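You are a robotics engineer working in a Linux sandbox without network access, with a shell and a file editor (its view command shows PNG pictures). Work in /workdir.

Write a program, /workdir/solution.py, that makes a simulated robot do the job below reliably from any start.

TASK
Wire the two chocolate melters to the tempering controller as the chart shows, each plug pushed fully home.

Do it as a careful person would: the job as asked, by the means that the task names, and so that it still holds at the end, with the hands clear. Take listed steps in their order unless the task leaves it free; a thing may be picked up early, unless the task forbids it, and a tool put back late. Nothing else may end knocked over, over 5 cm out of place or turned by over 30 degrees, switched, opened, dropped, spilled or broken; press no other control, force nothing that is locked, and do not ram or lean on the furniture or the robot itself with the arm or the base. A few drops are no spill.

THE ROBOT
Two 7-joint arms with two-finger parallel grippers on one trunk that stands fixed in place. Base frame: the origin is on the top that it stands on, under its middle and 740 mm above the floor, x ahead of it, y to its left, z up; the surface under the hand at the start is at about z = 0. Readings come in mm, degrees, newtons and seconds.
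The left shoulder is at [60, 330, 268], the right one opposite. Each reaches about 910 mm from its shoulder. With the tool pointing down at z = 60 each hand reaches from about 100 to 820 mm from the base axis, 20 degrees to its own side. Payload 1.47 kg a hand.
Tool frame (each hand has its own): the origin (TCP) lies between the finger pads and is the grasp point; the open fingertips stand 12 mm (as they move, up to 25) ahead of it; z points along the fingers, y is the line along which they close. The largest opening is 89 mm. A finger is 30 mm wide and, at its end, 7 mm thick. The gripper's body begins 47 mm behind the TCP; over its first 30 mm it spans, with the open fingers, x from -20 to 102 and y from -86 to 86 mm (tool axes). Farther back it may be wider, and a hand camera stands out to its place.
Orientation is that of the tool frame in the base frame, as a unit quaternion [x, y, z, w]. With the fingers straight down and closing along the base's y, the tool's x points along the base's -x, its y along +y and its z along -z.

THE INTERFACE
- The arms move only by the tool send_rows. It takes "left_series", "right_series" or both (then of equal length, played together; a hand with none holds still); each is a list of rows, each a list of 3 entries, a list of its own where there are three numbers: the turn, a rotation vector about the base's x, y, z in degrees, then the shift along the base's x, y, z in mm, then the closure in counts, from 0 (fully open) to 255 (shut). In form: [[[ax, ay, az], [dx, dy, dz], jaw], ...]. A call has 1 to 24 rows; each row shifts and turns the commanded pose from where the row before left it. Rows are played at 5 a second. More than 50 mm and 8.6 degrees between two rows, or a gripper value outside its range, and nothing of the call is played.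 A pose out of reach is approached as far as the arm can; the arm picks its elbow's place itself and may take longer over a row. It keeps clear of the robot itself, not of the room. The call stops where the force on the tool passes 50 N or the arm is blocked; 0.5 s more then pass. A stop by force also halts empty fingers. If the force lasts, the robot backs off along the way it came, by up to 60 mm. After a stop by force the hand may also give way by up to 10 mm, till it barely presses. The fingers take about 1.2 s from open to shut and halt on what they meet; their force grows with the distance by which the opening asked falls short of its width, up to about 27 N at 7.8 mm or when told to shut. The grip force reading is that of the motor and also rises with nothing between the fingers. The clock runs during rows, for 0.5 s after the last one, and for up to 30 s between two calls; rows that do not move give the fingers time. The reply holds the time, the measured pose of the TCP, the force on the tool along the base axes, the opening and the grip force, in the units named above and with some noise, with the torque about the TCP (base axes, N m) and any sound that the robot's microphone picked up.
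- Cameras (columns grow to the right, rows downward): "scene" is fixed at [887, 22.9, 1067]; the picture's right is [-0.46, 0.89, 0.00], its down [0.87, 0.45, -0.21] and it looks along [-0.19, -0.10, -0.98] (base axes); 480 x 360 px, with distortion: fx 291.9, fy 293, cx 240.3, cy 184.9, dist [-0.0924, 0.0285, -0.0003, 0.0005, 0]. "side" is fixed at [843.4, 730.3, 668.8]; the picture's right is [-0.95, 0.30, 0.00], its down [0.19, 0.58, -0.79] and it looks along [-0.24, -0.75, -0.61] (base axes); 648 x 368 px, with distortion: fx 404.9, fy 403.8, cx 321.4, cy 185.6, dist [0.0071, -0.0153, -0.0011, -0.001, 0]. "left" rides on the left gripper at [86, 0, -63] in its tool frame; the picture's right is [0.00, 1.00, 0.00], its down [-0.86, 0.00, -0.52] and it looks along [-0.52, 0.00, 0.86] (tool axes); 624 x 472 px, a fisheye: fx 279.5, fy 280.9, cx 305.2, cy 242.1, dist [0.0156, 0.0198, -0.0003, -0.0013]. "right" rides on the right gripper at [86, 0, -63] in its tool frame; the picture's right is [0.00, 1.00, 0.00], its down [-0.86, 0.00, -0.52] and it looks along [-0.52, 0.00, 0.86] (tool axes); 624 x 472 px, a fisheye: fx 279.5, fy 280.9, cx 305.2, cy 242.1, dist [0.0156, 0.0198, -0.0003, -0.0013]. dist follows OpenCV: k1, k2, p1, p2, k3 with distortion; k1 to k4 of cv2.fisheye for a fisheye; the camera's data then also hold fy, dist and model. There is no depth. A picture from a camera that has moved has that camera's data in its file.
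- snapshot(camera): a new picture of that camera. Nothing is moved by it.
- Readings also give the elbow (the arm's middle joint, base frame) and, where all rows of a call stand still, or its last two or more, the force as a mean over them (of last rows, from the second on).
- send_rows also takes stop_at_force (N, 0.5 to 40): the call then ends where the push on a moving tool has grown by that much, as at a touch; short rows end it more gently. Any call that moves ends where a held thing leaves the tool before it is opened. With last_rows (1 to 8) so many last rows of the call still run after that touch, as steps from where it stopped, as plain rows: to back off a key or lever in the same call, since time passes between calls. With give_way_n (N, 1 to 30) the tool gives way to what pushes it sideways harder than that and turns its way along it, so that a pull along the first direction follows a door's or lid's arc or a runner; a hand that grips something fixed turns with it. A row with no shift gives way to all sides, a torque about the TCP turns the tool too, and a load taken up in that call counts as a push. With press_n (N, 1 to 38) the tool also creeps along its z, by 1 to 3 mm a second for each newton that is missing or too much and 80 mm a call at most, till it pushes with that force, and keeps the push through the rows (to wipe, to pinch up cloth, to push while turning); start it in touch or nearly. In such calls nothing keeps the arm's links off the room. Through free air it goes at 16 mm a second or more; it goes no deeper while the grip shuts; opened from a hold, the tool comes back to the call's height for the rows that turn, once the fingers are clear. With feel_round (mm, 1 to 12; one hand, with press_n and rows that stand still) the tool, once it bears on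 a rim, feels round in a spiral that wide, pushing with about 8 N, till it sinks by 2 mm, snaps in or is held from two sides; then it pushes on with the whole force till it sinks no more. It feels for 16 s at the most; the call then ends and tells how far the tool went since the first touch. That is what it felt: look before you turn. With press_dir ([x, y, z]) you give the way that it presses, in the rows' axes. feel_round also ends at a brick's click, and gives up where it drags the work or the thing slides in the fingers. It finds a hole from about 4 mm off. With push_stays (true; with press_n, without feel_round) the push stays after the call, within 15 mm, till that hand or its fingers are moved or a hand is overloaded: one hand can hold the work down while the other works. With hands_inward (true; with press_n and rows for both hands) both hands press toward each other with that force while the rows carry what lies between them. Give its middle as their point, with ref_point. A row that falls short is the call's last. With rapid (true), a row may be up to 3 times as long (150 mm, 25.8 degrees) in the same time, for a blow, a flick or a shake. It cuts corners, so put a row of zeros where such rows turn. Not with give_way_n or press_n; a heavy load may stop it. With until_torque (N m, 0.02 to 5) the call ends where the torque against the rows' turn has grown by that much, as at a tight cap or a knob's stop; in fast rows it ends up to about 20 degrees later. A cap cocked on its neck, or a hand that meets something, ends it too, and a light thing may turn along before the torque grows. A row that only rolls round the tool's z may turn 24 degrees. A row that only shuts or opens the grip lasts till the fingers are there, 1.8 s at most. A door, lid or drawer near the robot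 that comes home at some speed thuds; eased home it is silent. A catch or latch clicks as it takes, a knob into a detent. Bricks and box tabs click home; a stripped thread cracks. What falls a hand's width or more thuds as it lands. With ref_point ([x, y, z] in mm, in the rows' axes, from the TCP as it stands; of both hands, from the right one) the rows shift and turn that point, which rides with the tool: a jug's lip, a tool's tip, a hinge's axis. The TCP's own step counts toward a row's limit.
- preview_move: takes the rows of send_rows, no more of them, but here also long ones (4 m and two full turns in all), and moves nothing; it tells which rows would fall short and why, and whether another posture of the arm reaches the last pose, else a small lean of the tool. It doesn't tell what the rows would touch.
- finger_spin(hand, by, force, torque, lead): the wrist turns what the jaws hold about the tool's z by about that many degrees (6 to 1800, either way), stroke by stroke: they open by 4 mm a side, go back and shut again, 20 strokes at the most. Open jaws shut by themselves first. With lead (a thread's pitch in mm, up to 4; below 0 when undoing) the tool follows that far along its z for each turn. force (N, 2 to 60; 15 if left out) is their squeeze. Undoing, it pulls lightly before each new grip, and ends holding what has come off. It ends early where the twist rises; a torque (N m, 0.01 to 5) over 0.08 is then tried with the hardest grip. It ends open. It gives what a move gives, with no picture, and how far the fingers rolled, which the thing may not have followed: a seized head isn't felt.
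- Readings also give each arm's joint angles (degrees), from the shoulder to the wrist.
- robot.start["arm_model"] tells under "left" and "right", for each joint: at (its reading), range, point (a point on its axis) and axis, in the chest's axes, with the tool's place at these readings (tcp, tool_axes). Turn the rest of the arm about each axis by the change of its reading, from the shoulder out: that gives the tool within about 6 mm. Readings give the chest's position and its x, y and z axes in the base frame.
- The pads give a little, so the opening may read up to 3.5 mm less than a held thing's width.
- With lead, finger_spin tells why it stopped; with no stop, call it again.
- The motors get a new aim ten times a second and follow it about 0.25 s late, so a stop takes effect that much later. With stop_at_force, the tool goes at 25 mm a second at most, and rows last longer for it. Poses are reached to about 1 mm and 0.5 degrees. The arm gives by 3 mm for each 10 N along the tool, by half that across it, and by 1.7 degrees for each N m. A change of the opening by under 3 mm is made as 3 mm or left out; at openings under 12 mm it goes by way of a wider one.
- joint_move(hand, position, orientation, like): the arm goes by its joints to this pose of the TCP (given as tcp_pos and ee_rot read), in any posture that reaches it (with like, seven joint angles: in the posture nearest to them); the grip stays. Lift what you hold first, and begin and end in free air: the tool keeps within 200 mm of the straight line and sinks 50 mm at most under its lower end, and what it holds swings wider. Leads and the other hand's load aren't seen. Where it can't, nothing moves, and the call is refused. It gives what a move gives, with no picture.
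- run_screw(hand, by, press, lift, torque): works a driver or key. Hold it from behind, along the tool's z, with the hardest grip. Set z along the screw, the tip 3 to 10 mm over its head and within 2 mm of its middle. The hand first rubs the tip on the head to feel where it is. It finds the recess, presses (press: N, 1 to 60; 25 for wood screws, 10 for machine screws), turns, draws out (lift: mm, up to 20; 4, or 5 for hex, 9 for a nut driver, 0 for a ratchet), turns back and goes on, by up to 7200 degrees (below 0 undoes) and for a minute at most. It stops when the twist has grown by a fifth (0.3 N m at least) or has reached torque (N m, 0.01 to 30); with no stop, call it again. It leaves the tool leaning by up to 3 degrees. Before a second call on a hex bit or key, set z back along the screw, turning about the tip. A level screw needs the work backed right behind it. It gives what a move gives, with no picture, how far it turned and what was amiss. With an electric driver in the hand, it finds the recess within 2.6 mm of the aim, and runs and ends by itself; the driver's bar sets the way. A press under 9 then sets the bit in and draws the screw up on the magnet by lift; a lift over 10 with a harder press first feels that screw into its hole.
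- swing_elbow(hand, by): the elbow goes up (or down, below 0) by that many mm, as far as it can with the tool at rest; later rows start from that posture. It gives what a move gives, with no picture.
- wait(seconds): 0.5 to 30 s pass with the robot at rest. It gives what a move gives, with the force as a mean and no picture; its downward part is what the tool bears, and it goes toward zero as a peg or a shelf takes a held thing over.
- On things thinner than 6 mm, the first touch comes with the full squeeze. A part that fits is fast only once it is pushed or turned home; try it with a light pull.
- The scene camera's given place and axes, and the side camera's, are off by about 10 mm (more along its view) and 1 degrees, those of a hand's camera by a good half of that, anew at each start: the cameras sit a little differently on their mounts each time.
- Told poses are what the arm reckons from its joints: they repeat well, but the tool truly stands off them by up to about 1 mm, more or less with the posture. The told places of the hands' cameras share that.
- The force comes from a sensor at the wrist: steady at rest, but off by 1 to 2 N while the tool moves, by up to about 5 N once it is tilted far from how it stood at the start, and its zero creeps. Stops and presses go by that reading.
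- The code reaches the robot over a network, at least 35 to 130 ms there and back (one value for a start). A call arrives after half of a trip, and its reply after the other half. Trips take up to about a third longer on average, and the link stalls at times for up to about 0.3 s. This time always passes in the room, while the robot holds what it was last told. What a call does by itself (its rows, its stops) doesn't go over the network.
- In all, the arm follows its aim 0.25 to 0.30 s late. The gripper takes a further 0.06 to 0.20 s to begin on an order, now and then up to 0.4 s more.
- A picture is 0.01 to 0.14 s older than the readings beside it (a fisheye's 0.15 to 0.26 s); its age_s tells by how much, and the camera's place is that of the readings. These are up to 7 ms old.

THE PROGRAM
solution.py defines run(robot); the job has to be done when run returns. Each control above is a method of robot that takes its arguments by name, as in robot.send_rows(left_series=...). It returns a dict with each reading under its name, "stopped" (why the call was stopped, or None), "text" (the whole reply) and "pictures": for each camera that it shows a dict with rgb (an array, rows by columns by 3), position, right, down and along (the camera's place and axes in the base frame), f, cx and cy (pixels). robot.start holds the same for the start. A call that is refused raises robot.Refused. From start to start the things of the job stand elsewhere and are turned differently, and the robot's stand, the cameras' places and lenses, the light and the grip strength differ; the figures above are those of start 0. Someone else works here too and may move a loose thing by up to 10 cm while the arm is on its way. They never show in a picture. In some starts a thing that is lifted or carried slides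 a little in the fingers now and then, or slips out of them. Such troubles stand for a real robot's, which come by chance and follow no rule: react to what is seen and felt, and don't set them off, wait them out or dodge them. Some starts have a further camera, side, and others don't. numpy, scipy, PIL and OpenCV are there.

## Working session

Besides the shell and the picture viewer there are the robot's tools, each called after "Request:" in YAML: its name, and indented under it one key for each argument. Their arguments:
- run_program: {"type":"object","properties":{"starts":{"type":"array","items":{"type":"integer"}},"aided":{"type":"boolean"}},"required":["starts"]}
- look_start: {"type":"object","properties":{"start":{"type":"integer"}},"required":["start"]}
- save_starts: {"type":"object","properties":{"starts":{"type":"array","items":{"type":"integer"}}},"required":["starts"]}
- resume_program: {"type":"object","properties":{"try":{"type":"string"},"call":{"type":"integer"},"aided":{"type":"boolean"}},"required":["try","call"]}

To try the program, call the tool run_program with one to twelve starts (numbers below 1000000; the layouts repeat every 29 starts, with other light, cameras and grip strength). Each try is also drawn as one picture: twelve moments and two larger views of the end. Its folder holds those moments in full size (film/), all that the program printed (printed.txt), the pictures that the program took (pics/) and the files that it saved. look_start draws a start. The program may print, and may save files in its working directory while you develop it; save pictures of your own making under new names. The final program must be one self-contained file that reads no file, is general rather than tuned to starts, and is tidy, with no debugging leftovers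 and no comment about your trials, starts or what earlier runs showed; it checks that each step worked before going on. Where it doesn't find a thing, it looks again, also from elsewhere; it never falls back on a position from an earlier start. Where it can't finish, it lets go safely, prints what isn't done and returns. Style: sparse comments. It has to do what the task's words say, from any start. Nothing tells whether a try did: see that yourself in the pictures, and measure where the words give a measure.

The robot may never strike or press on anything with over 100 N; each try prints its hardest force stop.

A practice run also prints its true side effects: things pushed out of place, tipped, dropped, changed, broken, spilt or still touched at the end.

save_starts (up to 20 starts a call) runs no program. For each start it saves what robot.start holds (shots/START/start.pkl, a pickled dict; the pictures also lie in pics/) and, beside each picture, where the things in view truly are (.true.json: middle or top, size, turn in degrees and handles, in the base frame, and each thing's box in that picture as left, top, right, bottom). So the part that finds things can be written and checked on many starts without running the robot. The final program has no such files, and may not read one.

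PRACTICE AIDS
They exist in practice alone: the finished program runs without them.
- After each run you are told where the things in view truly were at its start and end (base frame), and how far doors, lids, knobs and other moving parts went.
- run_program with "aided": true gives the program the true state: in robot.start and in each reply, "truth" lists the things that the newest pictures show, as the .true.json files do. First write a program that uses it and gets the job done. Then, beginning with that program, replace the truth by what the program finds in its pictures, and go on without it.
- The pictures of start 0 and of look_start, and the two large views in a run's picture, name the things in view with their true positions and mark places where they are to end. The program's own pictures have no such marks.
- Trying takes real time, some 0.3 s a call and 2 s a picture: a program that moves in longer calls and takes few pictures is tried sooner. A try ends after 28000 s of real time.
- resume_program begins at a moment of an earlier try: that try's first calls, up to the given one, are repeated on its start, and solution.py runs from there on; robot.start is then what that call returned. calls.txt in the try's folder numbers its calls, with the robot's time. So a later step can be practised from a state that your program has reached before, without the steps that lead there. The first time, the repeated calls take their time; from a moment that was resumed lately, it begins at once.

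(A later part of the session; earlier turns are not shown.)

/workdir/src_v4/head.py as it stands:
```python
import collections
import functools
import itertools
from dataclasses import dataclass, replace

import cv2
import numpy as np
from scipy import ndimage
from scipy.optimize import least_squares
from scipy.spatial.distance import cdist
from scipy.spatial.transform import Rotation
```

View /workdir/runs/024_start5005/film.png

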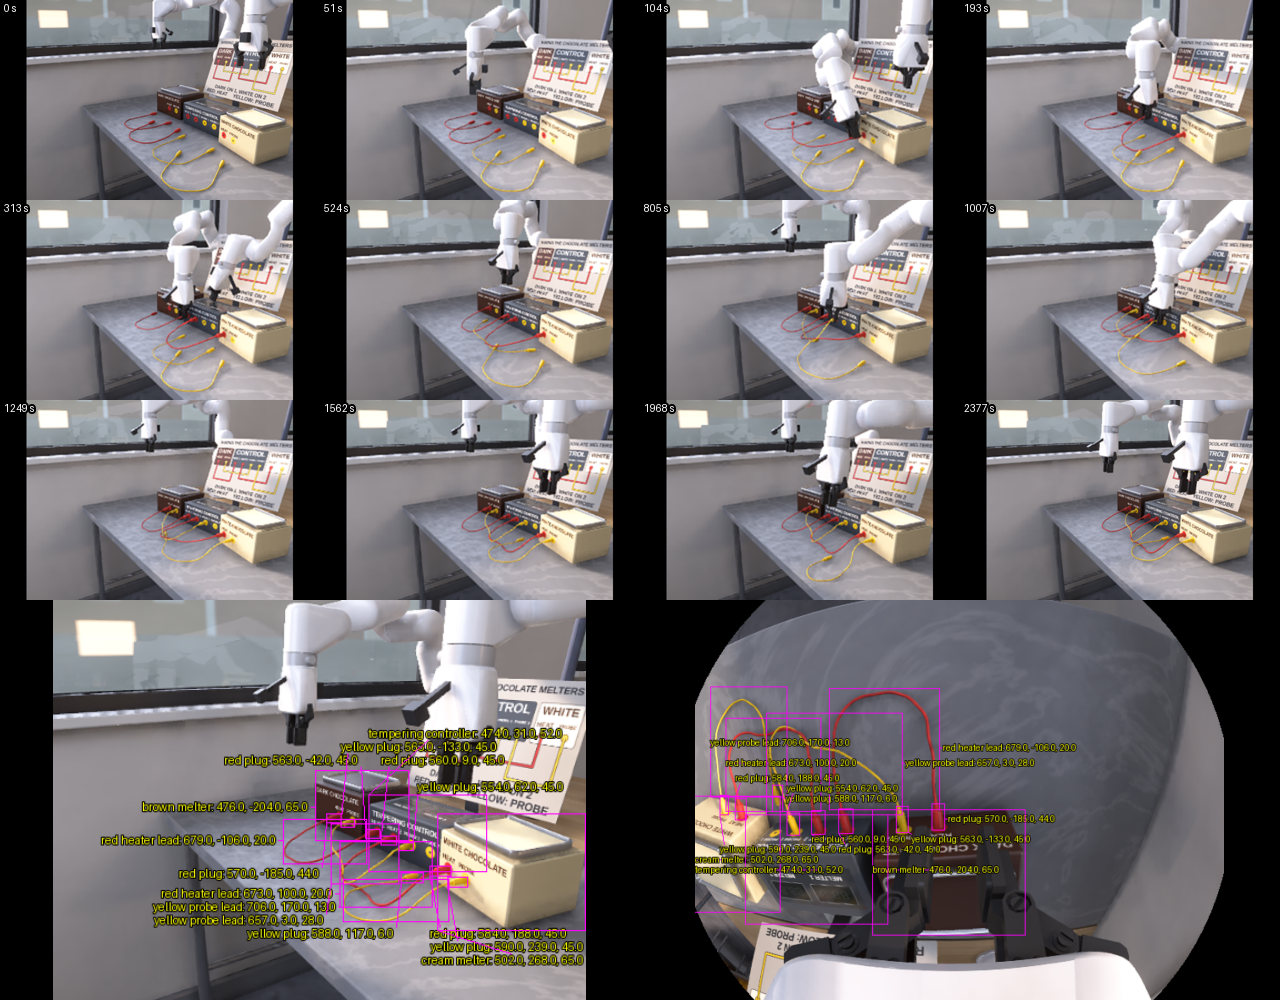

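```bash
cd /workdir; cat src/job.py
```

```text
# ---------------------------------------------------------------- planning

@dataclass(frozen=True)
class Grip:
    """How a hand takes a plug: how far behind its front, with what lean, how far turned off its axis,
    and how far it then rolls about that axis toward its own shoulder."""
    hand: Hand
    back: float = 23.0
    lean: float = 3.0
    skew: float = 0.0
    roll: float = 0.0

    def pose(self, plug):
        lean = np.radians(self.lean)
        tips = plug.height - PLUGS[plug.colour]["radius"] + 1.3
        z = tips + FINGER_REACH * np.cos(lean) + FINGER_HALF_WIDTH * abs(np.sin(lean))
        point, yaw = plug.along(self.back)
        return np.r_[point[:2], z], tool_down(yaw + self.skew, self.lean)

    def lifted(self, plug, height=CARRY_Z):
        p, R = self.pose(plug)
        return p + (height - plug.height) * UP, R

    def way_down(self, plug):
        p, R = self.pose(plug)
        above = p - 80 * R[:, 2]
        way = [(above + 80 * UP, R), (above, R), (p, R)]
        return way if self.hand.room.hand_gap([(above, R)]) < 40 else way[1:]

    def rolled(self, plug, height=SOCKET_Z):
        p, R = self.pose(plug)
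        spin = turn(-heading(plug.pose[2]) * np.radians(self.roll) * self.hand.outward)
        return plug.at(0) + spin @ (p - plug.at(0)) + (height - plug.height) * UP, spin @ R

    def behind(self, plug):
        """Fingers round the boot of a plug in a socket, to push on the rear of its body."""
        p, R = self.rolled(plug)
        return p + (BODY + FINGER_HALF_WIDTH + 2 - self.back) * heading(plug.pose[2]) + 8 * R[:, 2], R

    def tip(self, plug):
        """The end of the gripped plug's pin, in the tool's frame."""
        p, R = self.pose(plug)
        return (plug.at(-PLUGS[plug.colour]["pin"]) - p) @ R

    def opening(self, plug):
        skew = np.radians(self.skew)
        return 12 + 2 * PLUGS[plug.colour]["radius"] / abs(np.cos(skew)) + 2 * FINGER_HALF_WIDTH * abs(np.tan(skew))

    def meets(self, cords, plug):
        """Which points of other cords lie under or between the fingers on their way down."""
        p, R = self.pose(plug)
        x, y, _ = np.abs((cords - p) @ R).T
        return (x < FINGER_HALF_WIDTH + 2) & (y < self.opening(plug) / 2 + 8)

    def is_clean(self, cords, plug):
        return np.count_nonzero(self.meets(cords, plug)) <= 5


@dataclass
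class Plan:
    """A grip and the postures to start it from, best first. The plug goes to the socket, or is let go at `end`."""
    grip: Grip
    postures: np.ndarray
    gap: float
    end: tuple = None
    dragged: bool = False


@dataclass
class Record:
    """What has been tried for one socket: the grips that failed, and where its plug was laid on the way."""
    turns: int = 0
    failed: list = field(default_factory=list)
    laid: list = field(default_factory=list)


class Planner:
    """Finds grips and postures for bringing a plug into one socket; what has been tried before counts against."""

    def __init__(self, scene, socket, record):
        self.scene, self.socket, self.room = scene, socket, scene.room
        self.failed, self.laid = record.failed, record.laid
        self.holds = {hand: self.find_holds(hand) for hand in scene.hands}
        self.grips = self.rank(Grip(hand, back, lean, 0, roll) for hand, back, lean, roll
                               in itertools.product(scene.hands, (23, 29, 18), (3, 10, -8), (0, 18, -15, 30, -28)))
        self.fits, self.reaches = {}, {}

    def rank(self, grips, back=23):
        costs = [(1.5 * abs(grip.back - back) + 0.8 * abs(grip.lean - 3) + abs(grip.roll) / 2
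                  + abs(wrap(2 * grip.skew)) / 2 + 35 * (abs(grip.skew) > 90) + 15 * self.failed.count(grip), grip)
                 for grip in grips]
        return sorted(costs, key=lambda entry: entry[0])

    def find_holds(self, hand):
        """Postures in which shut fingers press on the box behind the socket: above it, on it, their gap and cost."""
        name, index = self.socket
        box, pose, found = BOXES[name], self.scene.boxes[name], [(np.zeros((0, 7)),) * 2 + (np.zeros(0),) * 2]
        for offset, roll, spin in itertools.product((0, -35, 35, -70, 70), (0, 20, 40), (0, 90, 180)):
            along = box["sockets"][index] + offset
            R = turn(heading(pose[2]) * np.radians(-hand.outward * roll)) @ tool_down(pose[2] + spin * hand.outward)
            corner = np.abs(R[2, :2]) @ [FINGER_HALF_WIDTH, 7]
            p = place([-box["rim"], along, box["height"] + corner], pose) - FINGER_REACH * R[:, 2]
            body = p + HAND_POINTS[HAND_POINTS[:, 2] < -10] @ R.T
            if abs(along) < box["width"] - 25 and block_gaps(body, self.room.boxes).min() > 8:
                postures = hand.arm.postures(p + 60 * UP, R, hand.q)
                above, down, gaps = hand.follow(postures, [(p + 60 * UP, R), (p, R)], hand.room_gap)
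                costs = np.full(len(gaps), abs(offset) / 12 + roll / 20)
                found.append([part[::1 + len(gaps) // 8] for part in (above, down, gaps, costs)])
        return [np.concatenate(part) for part in zip(*found)]

    def hold_gaps(self, hand, Q):
        """The room that each hold of the other hand has, for each posture of this one."""
        above, down, gaps, _ = self.holds[hand.other]
        return np.minimum(np.minimum(hand.arm_gaps(Q, above), hand.arm_gaps(Q, down)), gaps)

    def way_in(self, grip):
        """Over the other leads, down in front of the socket, and home."""
        pin = PLUGS[socket_colour(self.socket)]["pin"]
        return [grip.rolled(self.scene.seat(self.socket, out), height)
                for out, height in ((pin + 24, CARRY_Z), (pin + 9, SOCKET_Z), (0, SOCKET_Z))]

    def fits_socket(self, grip):
        if grip not in self.fits:
            hand, way = grip.hand, self.way_in(grip)
            self.fits[grip] = False
            if len(self.holds[hand.other][0]) and self.room.hand_gap(way) > 2:
                end = hand.follow(hand.arm.postures(*way[1], hand.q), way[1:], hand.room_gap)[1]
                self.fits[grip] = len(end) and self.hold_gaps(hand, end).max() > LEAST_GAP
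        return self.fits[grip]

    def carry(self, grip, plug, end):
        """The way of a plug from the table to a pose, round any corner of a box; None if there is none."""
        start = grip.lifted(plug)
        if self.room.hand_gap([grip.pose(plug), start], grip.tip(plug)) < 3:
            return None
        via = (start[0] + end[0]) / 2 + 70 * heading(self.scene.seat(self.socket).pose[2])
        ways = [start, end], [start, (via, turn(turn_between(start[1], end[1]) / 2) @ start[1]), end]
        return next((way for way in ways if self.room.hand_gap(way, grip.tip(plug)) > 3), None)

    def best_grip(self, path_of):
        """The best grip and postures for a path that ends at the socket; the plain grip wins if it has room."""
        best = (-np.inf, None)
        for cost, grip in self.grips:
            if best[0] > 42 - cost:
                break
            hand, path = grip.hand, self.fits_socket(grip) and path_of(grip)
            if not path:
                continue
            Q, end, gaps = hand.follow(hand.arm.postures(*path[0], hand.q), path, hand.room_gap)
            if len(Q):
                holds = self.hold_gaps(hand, end)
                hold = (worth(holds) - self.holds[hand.other][3]).argmax(1)
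                gaps = np.minimum(gaps, holds[np.arange(len(Q)), hold])
                merits = hand.merit(Q, gaps) + hand.merit(end, gaps) - cost - self.holds[hand.other][3][hold]
                order = [k for k in np.argsort(-merits) if gaps[k] > LEAST_GAP]
                if order and merits[order[0]] > best[0]:
                    best = merits[order[0]], Plan(grip, Q[order], gaps[order[0]])
        return best[1]

    def takes(self, grip, plug):
        """The postures over a plug from which the hand gets down to it, the roomiest first, and their gaps."""
        key, hand, path = (replace(grip, roll=0), plug), grip.hand, grip.way_down(plug)
        if key not in self.reaches:
            Q, gaps = np.zeros((0, 7)), np.zeros(0)
            if hand.arm.may_reach(*path[-1]) and self.room.hand_gap(path) > 4:
                Q, _, gaps = hand.follow(hand.arm.postures(*path[0], hand.q), path, hand.room_gap)
            self.reaches[key] = Q, gaps
        return self.reaches[key]

    def insertion(self, plug, cords):
        def path_of(grip):
            if grip.is_clean(cords, plug) and len(self.takes(grip, plug)[0]):
                way_in = self.way_in(grip)
                carry = self.carry(grip, plug, way_in[0])
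                return carry and grip.way_down(plug) + carry + way_in[1:]

        return self.best_grip(path_of)

    def second_push(self):
        def path_of(grip):
            p, R = grip.behind(self.scene.seat(self.socket, 7))
            return [(p + 140 * UP, R), (p, R), grip.behind(self.scene.seat(self.socket))]

        return self.best_grip(path_of)

    def in_cord_reach(self, point, used=TAIL):
        """Whether a point of the lead, so far from its loose plug's front, can get there from a seated mate."""
        mate = self.scene.mate(self.socket)
        span = np.linalg.norm(point - self.scene.seat(mate).at(TAIL))
        return mate not in self.scene.entered or span < 0.7 * (CORD_LENGTH + TAIL - used)

    def spot_cost(self, spot, cords):
        """A good place for a plug is clear of cords and boxes and lies before the socket, facing it."""
        seat = self.scene.seat(self.socket)
        out, along, _ = place(spot.at(0) - seat.at(0), [0, 0, -seat.pose[2]])
        askew, used = abs(wrap(spot.pose[2] - seat.pose[2])), sum(spot.distance(point) < 25 for point in self.laid)
        return spot.crowding(cords, 30) + np.hypot(2 * (out - 50), along) / 33 + askew / 17 + 2 * used

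    def spots(self, cords):
        """Places on the table to lay the plug, the best first."""
        seat = self.scene.seat(self.socket)
        poses = place(grid(np.arange(-15, 190, 20), np.arange(-240, 241, 20), [0]).reshape(-1, 3), seat.pose)
        spots = [Plug(seat.colour, np.r_[pose[:2], seat.pose[2] + yaw], PLUGS[seat.colour]["radius"])
                 for pose in poses for yaw in (0, -35, 35, -70, 70, 180)]
        return sorted((spot for spot in spots if self.box_gap(spot) > 30 and self.in_cord_reach(spot.at(TAIL))),
                      key=lambda spot: self.spot_cost(spot, cords))

    def box_gap(self, plug):
        return block_gaps(plug.at(np.array([0, 20, 55])), self.room.boxes).min()

    def table_grips(self, plug):
        hands = sorted(self.scene.hands, key=lambda hand: -hand.outward * plug.pose[1])
        ways = itertools.product((3, -8, 18, -18, 30, -30, -45), (0, -20, 20, -40, 40), (0, 180), (14, 26, 4, -3))
        return self.rank((Grip(hand, back, lean, skew + flip) for lean, skew, flip, back in ways for hand in hands), 14)

    def shift(self, plug, cords, spots, least, serves=bool):
        """A way to lay an awkward plug on a spot that serves. Taken askew, it comes to lie along the fingers."""
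        for _, grip in self.table_grips(plug):
            if not (grip.is_clean(cords, plug) and (self.takes(grip, plug)[1] > least).any()):
                continue
            hand = grip.hand
            for spot, lean in itertools.product(spots, dict.fromkeys((grip.lean, 3, -8, -18))):
                laying = replace(grip, lean=lean, skew=180 * round(grip.skew / 180))
                p, R = laying.pose(spot)
                down = p + 22 * abs(np.sin(np.radians(grip.lean - lean))) * UP, R
                carry = (serves(spot) and (self.takes(laying, spot)[1] > least).any() and self.room.hand_gap([down]) > 8
                         and self.carry(grip, plug, (down[0] + (CARRY_Z - spot.height) * UP, R)))
                if carry:
                    path = grip.way_down(plug) + carry + [down]
                    Q, _, gaps = hand.follow(self.takes(grip, plug)[0], path, hand.room_gap)
                    if (gaps > least).any():
                        return Plan(grip, Q[np.argsort(-hand.merit(Q, gaps))], gaps.max(), down)
        return None

    def drag(self, plug, cords):
        """A way to pull a plug that cannot be taken cleanly to a better place, by its cord or by its body."""
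        def grip_cost(grip):
            return (np.count_nonzero(grip.meets(cords, plug)) + abs(grip.lean - 3) / 4 + abs(wrap(2 * grip.skew)) / 8
                    + grip.back / 20 + 2 * max(plug.along(grip.back)[0][2] - 8, 0)
                    + 10 * sum(bad.back == grip.back for bad in self.failed if bad))

        def pull_cost(grip, offset):
            end = plug.moved(offset, grip.back)
            met = np.any([grip.meets(cords - offset * share, plug) for share in np.linspace(0, 1, 6)], 0)
            idle = np.linalg.norm(end.at(0) - plug.at(0)) < 25
            return (self.spot_cost(end, cords) + max(70 - self.box_gap(end), 0) / 2 + np.linalg.norm(offset) / 30
                    + np.count_nonzero(met & (cords[:, 2] > 8)) / 3 + 60 * idle)

        backs = TAIL + 6 * np.arange(3, len(plug.cord) - 2, 3)
        on_cord = [Grip(*way) for way in itertools.product(self.scene.hands, backs, (3, -15, 18, -30, 30), (0, 180))]
        grips = sorted([grip for _, grip in self.table_grips(plug)] + on_cord, key=grip_cost)
        grips = itertools.islice((grip for grip in grips if len(self.takes(grip, plug)[0])), 25)
        offsets = [length * heading(yaw) for length in (40, 70, 100, 140) for yaw in range(0, 360, 30)]
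        costs = {grip: grip_cost(grip) - worth(self.takes(grip, plug)[1].max()) / 2 for grip in grips}
        ways = sorted(itertools.product(costs, offsets), key=lambda way: costs[way[0]] + pull_cost(*way))
        for least, (grip, offset) in [(GOOD_GAP, way) for way in ways[:100]] + [(LEAST_GAP, way) for way in ways]:
            hand, (p, R) = grip.hand, grip.pose(plug)
            pull = [(p, R), (p + offset, R)]
            if self.in_cord_reach(p + offset, grip.back) and self.room.hand_gap(pull) > 4:
                Q, _, gaps = hand.follow(self.takes(grip, plug)[0], grip.way_down(plug) + pull, hand.room_gap)
                if (gaps > least).any():
                    return Plan(grip, Q[np.argsort(-hand.merit(Q, gaps))], gaps.max(), pull[1], dragged=True)
        return None

    def plan(self, plug, cords):
        """Straight to the socket if that has room; else to a spot from which it has, or at least nearer to one."""
        @functools.cache
        def onward_gap(spot):
            onward = self.insertion(spot, cords)
            return onward.gap if onward else 0

        direct = self.insertion(plug, cords)
        if direct and direct.gap > GOOD_GAP - 4 * len(self.laid):
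            return direct
        spots = self.spots(cords)
        plan = (self.shift(plug, cords, spots[:120], GOOD_GAP, lambda spot: onward_gap(spot) > GOOD_GAP + 3) or direct
                or self.shift(plug, cords, spots[:120], LEAST_GAP, lambda spot: onward_gap(spot) > LEAST_GAP + 3))
< truncated lines 278-299 >
...])):
                return slid, onward
        return plug, self.carry(grip, plug, end) or [grip.lifted(plug), end]


# ---------------------------------------------------------------- the job

class Job:
    def __init__(self, robot):
        self.link, self.room = Link(robot), Room()
        self.hands = left, right = [Hand(self.link, self.room, side) for side in ("left", "right")]
        left.other, right.other = right, left
        self.scene = Scene(self.hands, self.room)
        self.records = collections.defaultdict(Record)
        self.socket, self.grip = None, None

    def run(self):
        for hand in self.hands:
            hand.go(np.r_[hand.pos[:2] + [40, 0], 470])
        self.scene.get_bearings()
        while True:
            self.scene.survey()
            self.socket, self.grip = self.next_socket(), None
            if self.socket is None:
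                return
            record = self.records[self.socket]
            record.turns += 1
            debug("==", self.socket, self.link.state["time_s"])  #DBG
            planner = Planner(self.scene, self.socket, record)
            try:
                if self.socket in self.scene.entered:
                    self.push_again(planner)
                else:
                    self.move_plug(planner)
            except Trouble as trouble:
                print("%s, socket %d: %s" % (self.socket[0], self.socket[1] + 1, trouble))
                record.failed.append(self.grip)
                self.let_go()

    def next_socket(self):
        """Finish what is begun; else take the lead whose plugs the loops of the others would lie on."""
        scene = self.scene

        def covers(lead, other):
            ends = np.array([scene.seat(socket).at(TAIL) for socket in lead])
            radius, yaw = np.linalg.norm(ends[1] - ends[0]) / 2, scene.boxes["controller"][2]
            loop = block([*ends.mean(0)[:2], yaw], [0, 0, 0], [CORD_LENGTH / 2 - 0.57 * radius, radius, 99])
            return sum(np.clip(1 - block_gaps(scene.plugs[socket].at(BODY), [loop]) / 70, 0, 1)
                       for socket in other if scene.plugs.get(socket))

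        def rank(entry):
            lead, socket, mate = entry
            others = [other for other in scene.leads if other != lead and not set(other) <= scene.entered]
            span = np.linalg.norm(scene.seat(socket).at(0) - scene.plugs[mate].at(0)) if scene.plugs.get(mate) else 0
            failures = len(self.records[socket].failed)
            return (failures // 3, socket not in scene.entered, self.socket not in lead,
                    mate not in scene.entered, sum(covers(lead, other) - covers(other, lead) for other in others),
                    failures // 2, socket != self.socket, -span)

        wanted = [(lead, socket, mate) for lead in scene.leads for socket, mate in (lead, lead[::-1])
                  if socket not in scene.home & scene.entered and self.records[socket].turns < MOST_TURNS
                  and (socket in scene.entered or scene.plugs.get(socket))]
        return min(wanted, key=rank)[1] if wanted else None

    def move_plug(self, planner):
        """Bring the socket's plug home, or to a better place to take it from."""
        scene = self.scene
        plug, cords = scene.cords_round(self.socket)
        if plug.crowding(cords, 45) > 2:
            scene.plugs[self.socket] = scene.look_down_on(plug)
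            plug, cords = scene.cords_round(self.socket)
        plan = planner.plan(plug, cords)
        if plan is None:
            raise Trouble("the %s plug cannot be reached" % plug.colour)
        grip, hand = self.begin(plan, plan.grip.opening(plug))
        debug_plan(self, plan, plug, cords)  #DBG
        hand.move(*grip.way_down(plug)[-2], stop_at_force=8)
        if grip.back <= TAIL:
            plug = scene.look_again(hand, plug)
        pull = min(5 + len(planner.failed), 9)
        if plan.dragged:
            planner.failed.append(grip)     # so that another drag, if one is needed, is a different one
            self.drag(plug, plan.end[0], pull)
        else:
            self.carry(planner, plug, cords, plan.end, pull)
        if plan.end:
            planner.laid.append(plan.end[0])

    def drag(self, plug, end, pull):
        hand = self.grip.hand
        self.close_on(plug, 6)
        debug("  dragging", hand.width, hand.pos)  #DBG
        if hand.width < 1:
            raise Trouble("the fingers closed on nothing")
        hand.go(hand.pos + 6 * UP)
        hand.go(end + 6 * UP, mm=5, stop_at_force=pull)
        self.lay_down(np.r_[hand.pos[:2], end[2]], hand.rot)

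    def carry(self, planner, plug, cords, end, pull):
        grip, hand = self.grip, self.grip.hand
        self.close_on(plug, 3.5)
        if not self.holds_plug(hand):
            self.scene.doubted.append(plug)
            raise Trouble("the fingers closed to %.1f mm, not on the plug alone" % hand.width)
        over = (end[0] + (CARRY_Z - plug.height) * UP, end[1]) if end else planner.way_in(grip)[0]
        slid, way = planner.slide(grip, plug, cords, over)
        debug("  slide", place(slid.at(0) - plug.at(0), [0, 0, -plug.pose[2]])[:2], plug.crowding(cords, 14), slid.crowding(cords, 14), len(way))  #DBG
        if (slid.pose != plug.pose).any():
            hand.move(*grip.lifted(plug, plug.height + 5))
            hand.move(*grip.lifted(slid, plug.height + 5), mm=5, stop_at_force=pull)
        try:
            for pose in way:
                hand.move(*pose, mm=10, stop_at_force=pull)
            if end:
                self.lay_down(*end)
            else:
                self.insert(planner)
        except Trouble:
            self.give_back(slid, cords)
            raise

    def begin(self, plan, opening):
        self.grip, hand = plan.grip, plan.grip.hand
        self.scene.park(hand.other)
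        hand.set_opening(opening)
        hand.travel(plan.postures)
        return self.grip, hand

    def close_on(self, plug, leeway):
        """Go down, at most `leeway` short of the table, and shut the fingers. For a cord, feel for the table."""
        hand, (p, R) = self.grip.hand, self.grip.pose(plug)
        hand.move(p - 32 * R[:, 2], R, mm=10, stop_at_force=8)
        if hand.go(p - 4 * UP * (self.grip.back > TAIL), R, mm=5, stop_at_force=6):
            if hand.pos[2] > p[2] + leeway:
                raise Trouble("the fingers met something over the plug")
            hand.go(hand.pos + 0.7 * UP)
        hand.set_opening(0)
        hand.rest()

    def holds_plug(self, hand):
        return hand.jaw == 255 and -3 < hand.width - 2 * PLUGS[socket_colour(self.socket)]["radius"] < 1.5

    def lay_down(self, p, R):
        hand = self.grip.hand
        hand.go(p + UP, R, mm=5, stop_at_force=4)
        hand.set_opening(hand.width + 12)
        hand.rise()

    def give_back(self, plug, cords):
        """After a failed try, lay a plug that is still in the hand on a clear place on the way back."""
        grip, hand = self.grip, self.grip.hand
        self.lift_holder(hand.other)
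        if self.socket in self.scene.entered or not self.holds_plug(hand):
            return
        seat = self.scene.seat(self.socket)
        if np.linalg.norm(hand.pos - grip.rolled(seat)[0]) < 35:
            hand.go(hand.pos + 20 * heading(seat.pose[2]), mm=5, stop_at_force=15)
            hand.go(hand.pos + (CARRY_Z - SOCKET_Z) * UP, mm=10, stop_at_force=5)
        yaw = bearing(hand.rot[:, 0]) - grip.skew
        here = np.r_[(hand.pos - grip.back * heading(yaw))[:2], plug.pose[2] + wrap(yaw - plug.pose[2])]
        spots = [Plug(plug.colour, pose, plug.height) for pose in np.linspace(here, plug.pose, 12)[2:]]
        spots = [spot for spot in spots[:-1] if self.room.hand_gap([grip.pose(spot)], grip.tip(spot)) > 8] + spots[-1:]
        spot = min(spots, key=lambda spot: spot.crowding(cords, 26) + np.linalg.norm((spot.pose - here)[:2]) / 20)
        hand.go(*grip.lifted(spot), mm=10, stop_at_force=6)
        self.lay_down(np.r_[hand.pos[:2], grip.pose(spot)[0][2]], hand.rot)

    def insert(self, planner):
        hand, seat = self.grip.hand, self.scene.seat(self.socket)
        _, ready, home = planner.way_in(self.grip)
        hand.move(*ready, mm=10, stop_at_force=6)
        self.hold_box(hand.other, planner)
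        hand.tare()
        self.link.snapped = False
        self.scene.home.discard(self.socket)
        self.find_hole(hand, seat, ready, home[0])
        self.scene.begun.add(self.socket)
        if self.push(hand, home[0], 5) < 5 and not self.link.snapped:
            raise Trouble("the plug gave way in the fingers")
        self.scene.entered.add(self.socket)
        if not self.link.snapped:
            self.push_from_behind(hand)
        self.leave(hand)

    def push_again(self, planner):
        plan = planner.second_push()
        if plan is None:
            raise Trouble("the plug in the socket cannot be reached")
        grip, hand = self.begin(plan, 26)
        p, R = grip.behind(self.scene.seat(self.socket, 7))
        hand.move(p, R, mm=10, stop_at_force=5)
        self.hold_box(hand.other, planner)
        hand.tare()
        self.link.snapped = False
        self.push_from_behind(hand)
        self.leave(hand)

    def hold_box(self, hand, planner):
        above, _, _, costs = planner.holds[hand]
        gaps = planner.hold_gaps(hand.other, hand.other.q[None])[0]
        if gaps.max() < LEAST_GAP:
            raise Trouble("there is no room to hold the box")
        merits = np.where(gaps >= LEAST_GAP, hand.merit(above, gaps) - costs, -np.inf)
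        debug("  hold", gaps[merits.argmax()].round(), gaps.max().round(), costs[merits.argmax()])  #DBG
        hand.set_opening(0)
        hand.travel(above[np.argsort(-merits)[:np.isfinite(merits).sum()]])
        top = hand.pos - 60 * UP
        hand.move(top + 7 * UP, mm=10, stop_at_force=8)
        hand.tare()
        if not hand.go(top - 7 * UP, mm=1.2, stop_at_force=4):
            raise Trouble("the box is not under the holding hand")
        for _ in range(12):
            if hand.force[2] > HOLD_FORCE - 5:
                return
            self.link.bear({hand: HOLD_FORCE * UP})
        raise Trouble("the box could not be held")

    def find_hole(self, hand, seat, ready, home):
        """Bring the pin into the socket's hole, feeling round for it where it meets the face."""
        out, pin = heading(seat.pose[2]), PLUGS[seat.colour]["pin"]
        side = np.cross(UP, out)
        for offset in (0 * UP, 5 * UP, -5 * UP, 5 * side, -5 * side):
            if offset.any():
                hand.go(hand.pos + 10 * out, mm=5)
                hand.go(ready[0] + offset, ready[1], mm=5)
                hand.rest()
            if not self.holds_plug(hand):
                raise Trouble("the plug slipped out of the fingers")
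            hand.go(home + offset - 3 * out, ready[1], mm=3, stop_at_force=3)
            touch = (hand.pos - home) @ out
            debug("  touch", touch, pin)  #DBG
            if self.link.snapped or touch < pin - 4:
                return
            hand.rest(3, press_n=6, press_dir=(-out).tolist(), feel_round=7)
            left = (hand.pos - home) @ out
            debug("  felt", left, place(hand.pos - home, [0, 0, -seat.pose[2]]))  #DBG
            if self.link.snapped or left < min(touch - 2.5, pin) or left < min(touch - 1.8, pin - 2.8):
                return
        raise Trouble("the socket's hole was not found")

    def push(self, hand, home, overrun):
        """Push straight in, against the other hand, until the plug snaps home; tells the most force that it took."""
        out, most = heading(self.scene.seat(self.socket).pose[2]), 0.0
        for step in range(30):
            push, left = hand.force @ out, (hand.pos - home) @ out
            most = max(most, push)
            if self.link.snapped or push > FULL_PUSH or left < -overrun:
                break
            astray = hand.pos - home - left * out
            righting = np.clip(astray * [1, 1, 2.2], [-4, -4, -9], [4, 4, 9])
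            wanted = 8 if abs(astray[2]) > 2.8 and step < 4 else min(push + 8, FULL_PUSH + 4)
            if self.link.bear({hand: wanted * out + righting, hand.other: HOLD_FORCE * UP - 0.45 * push * out}):
                break
        debug("  pushed", self.link.snapped, push, left, hand.force, hand.other.force)  #DBG
        for _ in range(5):
            if np.linalg.norm(hand.force) < 3.5:
                break
            self.link.bear({hand: 0 * UP, hand.other: HOLD_FORCE * UP}, 25)
        return most

    def push_from_behind(self, hand):
        """Where the plug slides in the fingers, take it by its boot and push on the rear of its body."""
        plug, out = PLUGS[socket_colour(self.socket)], 7
        for _ in range(4):
            boot = self.grip.behind(self.scene.seat(self.socket, out))
            if not hand.has_room(*boot):
                raise Trouble("there is no room behind the plug")
            hand.set_opening(26)
            hand.go(*boot, mm=5, stop_at_force=6)
            hand.set_opening(0)
            hand.rest()
            debug("  boot", out, hand.width)  #DBG
            if plug["cord"] + 1.5 < hand.width < 2 * plug["radius"] - 2:
                break
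            out += 5 if hand.width > plug["radius"] else -5
        else:
            raise Trouble("the plug's boot was not found")
        if self.push(hand, self.grip.behind(self.scene.seat(self.socket))[0], 12) < FULL_PUSH and not self.link.snapped:
            raise Trouble("the plug did not go home")

    def leave(self, hand):
        self.scene.home.add(self.socket)
        hand.set_opening(26)
        hand.go(hand.pos + 4 * heading(self.scene.seat(self.socket).pose[2]) + 12 * UP, mm=7)
        self.lift_holder(hand.other)
        hand.rise()

    def lift_holder(self, hand):
        if hand.pos[2] < CLEAR_Z and hand.jaw == 255:
            hand.go(hand.pos + 65 * UP, mm=20)
            with contextlib.suppress(Trouble):
                self.scene.park(hand)

    def let_go(self):
        """Free both hands, without letting anything fall, and take them up."""
        if self.grip:
            hand = self.grip.hand
            self.lift_holder(hand.other)
            if hand.jaw == 255 and hand.width > 1 and self.socket not in self.scene.entered:
                hand.go(np.r_[hand.pos[:2], min(hand.pos[2], 33)], mm=5, stop_at_force=4)
            hand.set_opening(max(26, hand.width + 12))
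            hand.rise()


def run(robot):
    job = Job(robot)
    debug_start(job)  #DBG
    try:
        job.run()
    except Trouble as trouble:
        print("Stopped:", trouble)
    if not job.scene.leads:
        print("Not done: nothing is wired.")
    for name, index in itertools.chain(*job.scene.leads):
        if (name, index) not in job.scene.home & job.scene.entered:
            print("Not done: no plug is home in socket %d of the %s." % (index + 1, name))
    debug_end(job)  #DBG
```

```bash
cd /workdir; python3 dev/verify.py runs/021_* runs/022_* 2>&1 | tail -22; sed -n 275,303p src/job.py; cat src/head.py src/geo.py; ls dev; cat dev/dbg.py
```

```text
1015 c1(-0.5,1,-1)-w0(-0.4,-0,0) c3(-1.5,0,0)-w1(-0.3,-0,0) d0(0.1,0,-1)-c0(-0.5,0,0) d1(0.3,0,0)-c2(0.5,0,0) 8
1018 c1(0.2,-0,-1)-w0(-0.4,-0,-1) c3(-0.3,-0,0)-w1(-0.3,-0,0) d0(0.7,1,0)-c0(0.5,-1,0) d1(-0.7,0,0)-c2(1.0,-0,0) 8
1020 c1(0.5,-1,0)-w0(0.4,1,0) c3(0.5,-1,0)-w1(-0.0,2,0) d0(0.6,0,0)-c0(-0.0,-1,0) d1(-0.3,0,0)-c2(0.1,-0,0) 8
1022 c1(0.0,-1,-1)-w0(0.8,0,0) c3(-0.2,-1,0)-w1(-0.1,1,0) d0(0.5,-1,-1)-c0(0.1,-1,0) d1(0.2,-0,0)-c2(-0.1,-1,0) 8
1023 c1(0.5,-0,-1)-w0(1.0,-0,0) c3(-0.2,-0,0)-w1(0.2,1,0) d0(-0.0,1,0)-c0(0.3,-0,-1) d1(0.4,0,0)-c2(0.6,-0,0) 8
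1025 c1(0.9,-1,0)-w0(0.8,0,0) c3(-0.4,-0,0)-w1(-0.2,1,0) d0(0.7,1,0)-c0(0.6,0,0) d1(-0.3,1,0)-c2(-0.7,0,0) 8
1039 c1(-0.4,1,0)-w0(-0.8,-1,0) c3(-0.3,1,0)-w1(-1.0,-0,0) d0(0.8,1,-1)-c0(0.1,0,0) d1(0.2,1,0)-c2(-0.8,1,0) 8
1041 c1(0.6,-1,-1)-w0(-0.2,-1,0) c3(1.2,-1,0)-w1(-0.7,-0,0) d0(-0.0,-0,0)-c0(-1.2,-1,0) d1(-0.2,-0,0)-c2(1.4,-1,0) 8
1027 w0(-0.5,-2,-1)-c1(0.6,0,-1) c3(0.3,0,0)-w1(-0.9,-0,0) d0(-0.1,-0,-1)-c0(0.9,1,-1) d1(0.4,0,0)-c2(-0.5,0,0) 8
1028 c1(-0.0,0,-1)-w0(0.4,-2,-1) c3(-0.9,0,0)-w1(-0.7,-1,0) d0(-0.7,0,-1)-c0(-0.1,0,0) d1(-1.0,0,0)-c2(-0.9,0,0) 8
1029 c1(0.1,1,-1)-w0(1.3,0,-1) c3(-0.1,-0,0)-w1(0.9,0,0) d0(0.0,-0,-1)-c0(0.1,-0,0) d1(0.2,1,0)-c2(-0.0,-0,0) 8
1030 c1(0.1,1,0)-w0(-1.3,-1,0) c3(-1.1,1,0)-w1(-0.3,-1,0) d0(-0.1,-0,0)-c0(1.2,0,0) d1(-0.6,0,0)-c2(-1.0,1,0) 8
1032 c1(0.6,0,-1)-w0(-0.3,-0,0) c3(-0.7,0,0)-w1(-0.5,0,0) d0(-0.4,0,-1)-c0(0.8,-0,-1) d1(-0.8,-0,0)-c2(-0.5,0,0) 8
1033 c1(0.1,0,1)-w0(0.2,0,0) c3(-0.0,0,0)-w1(-0.5,0,0) d0(0.0,-0,0)-c0(0.6,0,-1) d1(0.3,-0,0)-c2(-0.5,0,0) 8
1034 c1(0.0,-1,0)-w0(-0.0,-0,-1) c3(0.6,-1,0)-w1(-0.8,1,0) d0(0.3,-0,0)-c0(-0.3,0,-1) d1(-0.6,-0,0)-c2(0.3,-1,0) 8
1035 c1(0.1,1,-1)-w0(0.0,-1,-1) c3(-1.1,1,0)-w1(-0.7,-1,0) d0(1.4,0,0)-c0(0.2,1,0) d1(0.0,1,0)-c2(-1.0,1,0) 8
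1036 c1(0.1,0,-1)-w0(-0.2,0,0) c3(0.1,-1,0)-w1(-1.0,0,0) d0(1.3,1,-1)-c0(-0.4,0,0) d1(-0.6,1,0)-c2(-0.4,-1,0) 8
1037 c1(-0.4,-0,-1)-w0(0.2,0,0) c3(-0.7,-0,0)-w1(1.6,1,0) d0(-0.3,-1,0)-c0(-0.1,-1,0) d1(-0.4,-1,0)-c2(-0.4,-1,0) 8
1038 c1(-0.5,-0,-1)-w0(-0.1,1,0) c3(-0.7,-0,0)-w1(-0.8,1,0) d0(-0.1,1,0)-c0(0.2,-0,-1) d1(-0.8,1,0)-c2(-0.1,-0,0) 8
1042 c1(1.5,-0,-1)-w0(0.6,1,0) c3(-0.2,-0,0)-w1(0.7,2,0) d0(0.7,-1,0)-c0(0.3,-0,0) d1(0.6,-1,0)-c2(-0.4,-0,0) 8
        spots = self.spots(cords)
        plan = (self.shift(plug, cords, spots[:120], GOOD_GAP, lambda spot: onward_gap(spot) > GOOD_GAP + 3) or direct
                or self.shift(plug, cords, spots[:120], LEAST_GAP, lambda spot: onward_gap(spot) > LEAST_GAP + 3))
        goal = None if plan else next((spot for spot in spots[:300] if onward_gap(spot) > LEAST_GAP + 3), None)
        if goal:
            away = {spot: np.linalg.norm(spot.at(0) - goal.at(0)) + 30 * spot.crowding(cords, 30)
                    for spot in spots if spot.pose[2] == goal.pose[2]}
            farthest = 0.7 * np.linalg.norm(plug.at(0) - goal.at(0))
            nearer = [spot for spot in sorted(away, key=away.get) if away[spot] < farthest]
            plan = self.shift(plug, cords, nearer, GOOD_GAP) or self.shift(plug, cords, nearer, LEAST_GAP)
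        return plan or self.drag(plug, cords)

    def slide(self, grip, plug, cords, end):
        """Where to slide the gripped plug first, out from under other cords, and its way from there to `end`."""
        def cost(offset):
            met = np.any([grip.meets(cords - offset * share, plug) for share in np.linspace(0, 1, 5)], 0)
            return plug.moved(offset).crowding(cords, 14) + met.sum() / 2 + np.linalg.norm(offset) / 15

        hand = grip.hand
        offsets = place(grid(np.arange(-60, 46, 15), np.arange(-45, 46, 15), [0]).reshape(-1, 3), [0, 0, plug.pose[2]])
        for offset in sorted(offsets, key=cost):
            slid = plug.moved(offset)
            low, onward = [grip.pose(plug), grip.lifted(slid, plug.height + 5)], self.carry(grip, slid, end)
            if (onward and self.room.hand_gap(low, grip.tip(plug)) > 3
                    and len(hand.follow(hand.q[None], low + onward, hand.room_gap)[0])):
                return slid, onward
        return plug, self.carry(grip, plug, end) or [grip.lifted(plug), end]


"""Wire the melters to the controller: one hand holds a box down while the other pushes a plug home."""
import collections
import contextlib
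import functools
import itertools
from dataclasses import dataclass, field, replace

import cv2
import numpy as np
from scipy import ndimage
from scipy.optimize import least_squares
from scipy.spatial.distance import cdist
from scipy.spatial.transform import Rotation

# ---------------------------------------------------------------- the things, in mm

SOCKET_Z, RING_RADIUS = 45.0, 12.15
# all from the box's middle: sockets along the face, the face, the sides, and the back rim that a hand may press on
MELTER = dict(colours=("red", "yellow"), depth=80, width=95, rim=66, height=129)
BOXES = {"controller": dict(sockets=(-78, -26, 26, 78), colours=("red", "red", "yellow", "yellow"),
                            depth=70, width=110, rim=45, height=103),
         "dark melter": dict(MELTER, sockets=(12, 64)),
         "white melter": dict(MELTER, sockets=(-64, -12))}
PLUGS = {"red": dict(radius=7.5, pin=9.5, cord=4.5), "yellow": dict(radius=6.25, pin=14.0, cord=3.5)}
BODY, TAIL, CORD_LENGTH, CORD_Z = 28.0, 38.0, 385.0, 3.0
CHART_LEAN, CHART_DOT_DROP = 20.0, 123.0
# the sockets as the chart draws them, and how far from its middle
CHART_DOTS = {("dark melter", 0): -171, ("dark melter", 1): -121, ("controller", 0): -67, ("controller", 1): -23,
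              ("controller", 2): 21, ("controller", 3): 63, ("white melter", 0): 119, ("white melter", 1): 168}
RING_SEEN, PLUG_SEEN, CHART_SEEN, LINE_SEEN, NO_LINK = 0.17, 0.35, 0.2, 0.08, 30.0
WALL_DISTANCE, LEAST_GAP, GOOD_GAP = 620.0, 7.0, 15.0
FINGER_REACH, FINGER_HALF_WIDTH = 25.0, 15.0
CARRY_Z, CLEAR_Z = 68.0, 215.0
MOST_TURNS = 18
HOLD_FORCE, FULL_PUSH = 33.0, 44.0      # newtons
UP = np.array([0.0, 0.0, 1.0])


# ---------------------------------------------------------------- geometry

def turn(vec):
    return Rotation.from_rotvec(vec).as_matrix()


def turn_between(R0, R1):
    return Rotation.from_matrix(R1 @ np.swapaxes(R0, -1, -2)).as_rotvec()


def tool_down(yaw, lean=0.0, roll=0.0):
    """Fingers down, camera toward `yaw`; lean tips the wrist to the camera's side, roll to the right of it."""
    return Rotation.from_euler("ZYX", [yaw, lean, 180 + roll], degrees=True).as_matrix()


def heading(yaw):
    return np.array([np.cos(np.radians(yaw)), np.sin(np.radians(yaw)), 0.0])


def bearing(vec):
    return np.degrees(np.arctan2(vec[1], vec[0]))


def wrap(degrees):
    return (degrees + 180) % 360 - 180


def grid(*axes):
    return np.stack(np.meshgrid(*axes, indexing="ij"), -1).astype(float)


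def place(points, pose):
    """Points of a thing's own frame in the base frame, for one pose (x, y, yaw) or a stack of them."""
    points, pose = np.asarray(points, float), np.asarray(pose, float)
    x, y, yaw = np.moveaxis(pose.reshape(pose.shape[:-1] + (1,) * (points.ndim - 1) + (3,)), -1, 0)
    c, s = np.cos(np.radians(yaw)), np.sin(np.radians(yaw))
    a, b, z = np.moveaxis(points, -1, 0)
    return np.stack([x + c * a - s * b, y + s * a + c * b, z + 0 * x], -1)


def climb(score, pose, step, rounds):
    """The best pose near a guess, by ever finer grids."""
    offsets = grid(*[np.arange(-3, 4)] * 3).reshape(-1, 3)
    for k in range(rounds):
        poses = pose + offsets * step / 2 ** k
        scores = score(poses)
        pose = poses[scores.argmax()]
    return pose, scores.max()


def block(pose, centre, half, lean=0.0):
    """A cuboid (centre, axes, half sizes) given in the frame of a thing."""
    return place(centre, pose), Rotation.from_euler("ZY", [pose[2], lean], degrees=True).as_matrix(), np.array(half)


def block_gaps(points, blocks):
    """Distance of each point from the nearest of the blocks, below zero inside it."""
    gaps = np.full(points.shape[:-1], np.inf)
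    for centre, axes, half in blocks:
        out = np.abs((points - centre) @ axes) - half
        gaps = np.minimum(gaps, np.linalg.norm(np.maximum(out, 0), axis=-1) + np.minimum(out.max(-1), 0))
    return gaps


def pose_steps(p0, R0, p1, R1, mm=40.0, degrees=8.0):
    vec = turn_between(R0, R1)
    n = int(max(1, np.ceil(np.linalg.norm(p1 - p0) / mm), np.ceil(np.degrees(np.linalg.norm(vec)) / degrees)))
    return [(p0 + (p1 - p0) * k / n, turn(vec * k / n) @ R0) for k in range(1, n + 1)]


def along_path(poses):
    return poses[:1] + [step for a, b in zip(poses, poses[1:]) for step in pose_steps(*a, *b, 30, 12)]
base.py
brief.sh
cam.py
data.py
dbg.py
env.py
feas.py
kin.py
layouts.py
mkx.sh
model0.py
mont.py
plantest.py
replan.py
shows.py
top.py
tr.sh
verify.py
xjob.py
import time, pickle, traceback
np.set_printoptions(precision=1, suppress=True, linewidth=220)
def print(*a):
    open("debug.txt", "a").write(" ".join(map(str, a)) + "\n")
CAP = 2200
DBG = dict(T=[], t0=time.time(), calls=0, log=[])
def debug(*a):
    s = " ".join("%.2f" % x if isinstance(x, (float, np.floating)) else str(x) for x in a)
    print(s)
def debug_call(link, name, k):
    r = link.state; DBG["calls"] += 1
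    h = "left" if "left_series" in k or k.get("hand") == "left" else "right"
    extra = [l for l in r["text"].split("\n") if l.startswith("heard") or "leant" in l or "short" in l]
    if r["time_s"] > CAP: debug_end(DBG["job"]); raise RuntimeError("cap")
    if name == "wait": return
    if "left_series" in k and "right_series" in k: h = DBG["job"].grip.hand.side; extra.append(r[DBG["job"].grip.hand.other.side + "_wrist_force"])
    open("trace.txt", "a").write("%d %s %s t%.0f %s F%s w%s q%s %s %s %s\n" % (DBG["calls"], name, h, r["time_s"], r[h + "_tcp_pos"], r[h + "_wrist_force"], r[h + "_width"], np.round(r[h + "_joint angles"]), {a: b for a, b in k.items() if a in ("stop_at_force", "press_n", "feel_round")}, (r["stopped"] or "")[:110], extra))
    if any("leant" in l or "thud" in l for l in map(str, extra)) or r["stopped"] and "as was asked" not in r["stopped"] and "sank" not in r["stopped"]: print("  !!", name, h, r["time_s"], r["stopped"], extra)
def debug_start(job):
    DBG["job"] = job; robot = job.link.robot; snap = robot.snapshot
    class R:
        def __getattr__(s, n): return getattr(robot, n)
        def snapshot(s, **k):
            r = snap(**k); DBG["calls"] += 1
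            t = r.get("truth")
            if t is not None: DBG["T"] = DBG["T"][-1:] + [t["things"] if isinstance(t, dict) else t]
            p = dict(r["pictures"][k["camera"]]); p["rgb"] = cv2.imencode(".png", p["rgb"])[1]
            DBG["log"].append(dict(call=DBG["calls"], side=k["camera"], pic=p, truth=t, mount=[h.mount for h in job.hands if h.side == k["camera"]][0], boxes=dict(job.scene.boxes), entered=set(job.scene.entered)))
            return r
    job.link.robot = R()
def true_err(plug):
    best = None
    for T in DBG["T"]:
        for t in T:
            if t["name"] == plug.colour + " plug":
                d = np.array(t["centre"]) - plug.at({"red": 14.5, "yellow": 12}[plug.colour])
                if best is None or np.linalg.norm(d) < np.linalg.norm(best[:3]): best = np.r_[d, (t["yaw"] - 90 - plug.pose[2] + 90) % 180 - 90]
    return "" if best is None else "err %s" % best.round()
def debug_survey(scene):
    print("survey call", DBG["calls"], "views", len(scene.views), "home", len(scene.home), "entered", len(scene.entered), "real %.0f" % (time.time() - DBG["t0"]), "cpu %.0f" % time.process_time())
    print("   ", " | ".join("%s%d %s" % (s[0][0], s[1], p.pose.round() if p else None) + (" BAD" + true_err(p) if p and DBG["T"] and np.abs(np.array(true_err(p)[5:-1].split() or [0], float)).max() > 5 else "") for s, p in scene.plugs.items()))
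def debug_hover(scene, plug, seen):
    print("  hover", seen.pose, "q%.2f" % seen.quality, "moved", (seen.pose - plug.pose), true_err(seen))
def debug_end(job):
    print("END home", len(job.scene.home), "tries", sum(r.turns for r in job.records.values()), "failed", sum(len(r.failed) for r in job.records.values()), "calls", DBG["calls"], "t", job.link.state["time_s"], "real %.0f" % (time.time() - DBG["t0"]))
    import builtins; builtins.print("END home", len(job.scene.home), "tries", sum(r.turns for r in job.records.values()), "failed", sum(len(r.failed) for r in job.records.values()), "real %.0f" % (time.time() - DBG["t0"]))
    pickle.dump(dict(log=DBG["log"]), open("log.pkl", "wb"))
def debug_plan(job, plan, plug, cords):
    g = plan.grip
    print("  grip", g.hand.side, g.back, g.lean, g.skew, g.roll, "gap %d" % plan.gap, "meets", g.meets(cords, plug).sum(), plug.pose.round(), "socket" if plan.end is None else ("DRAG %s" % (plan.end[0] - g.pose(plug)[0]).round() if plan.dragged else plan.end[0].round()), "cpu %.0f" % time.process_time())
```

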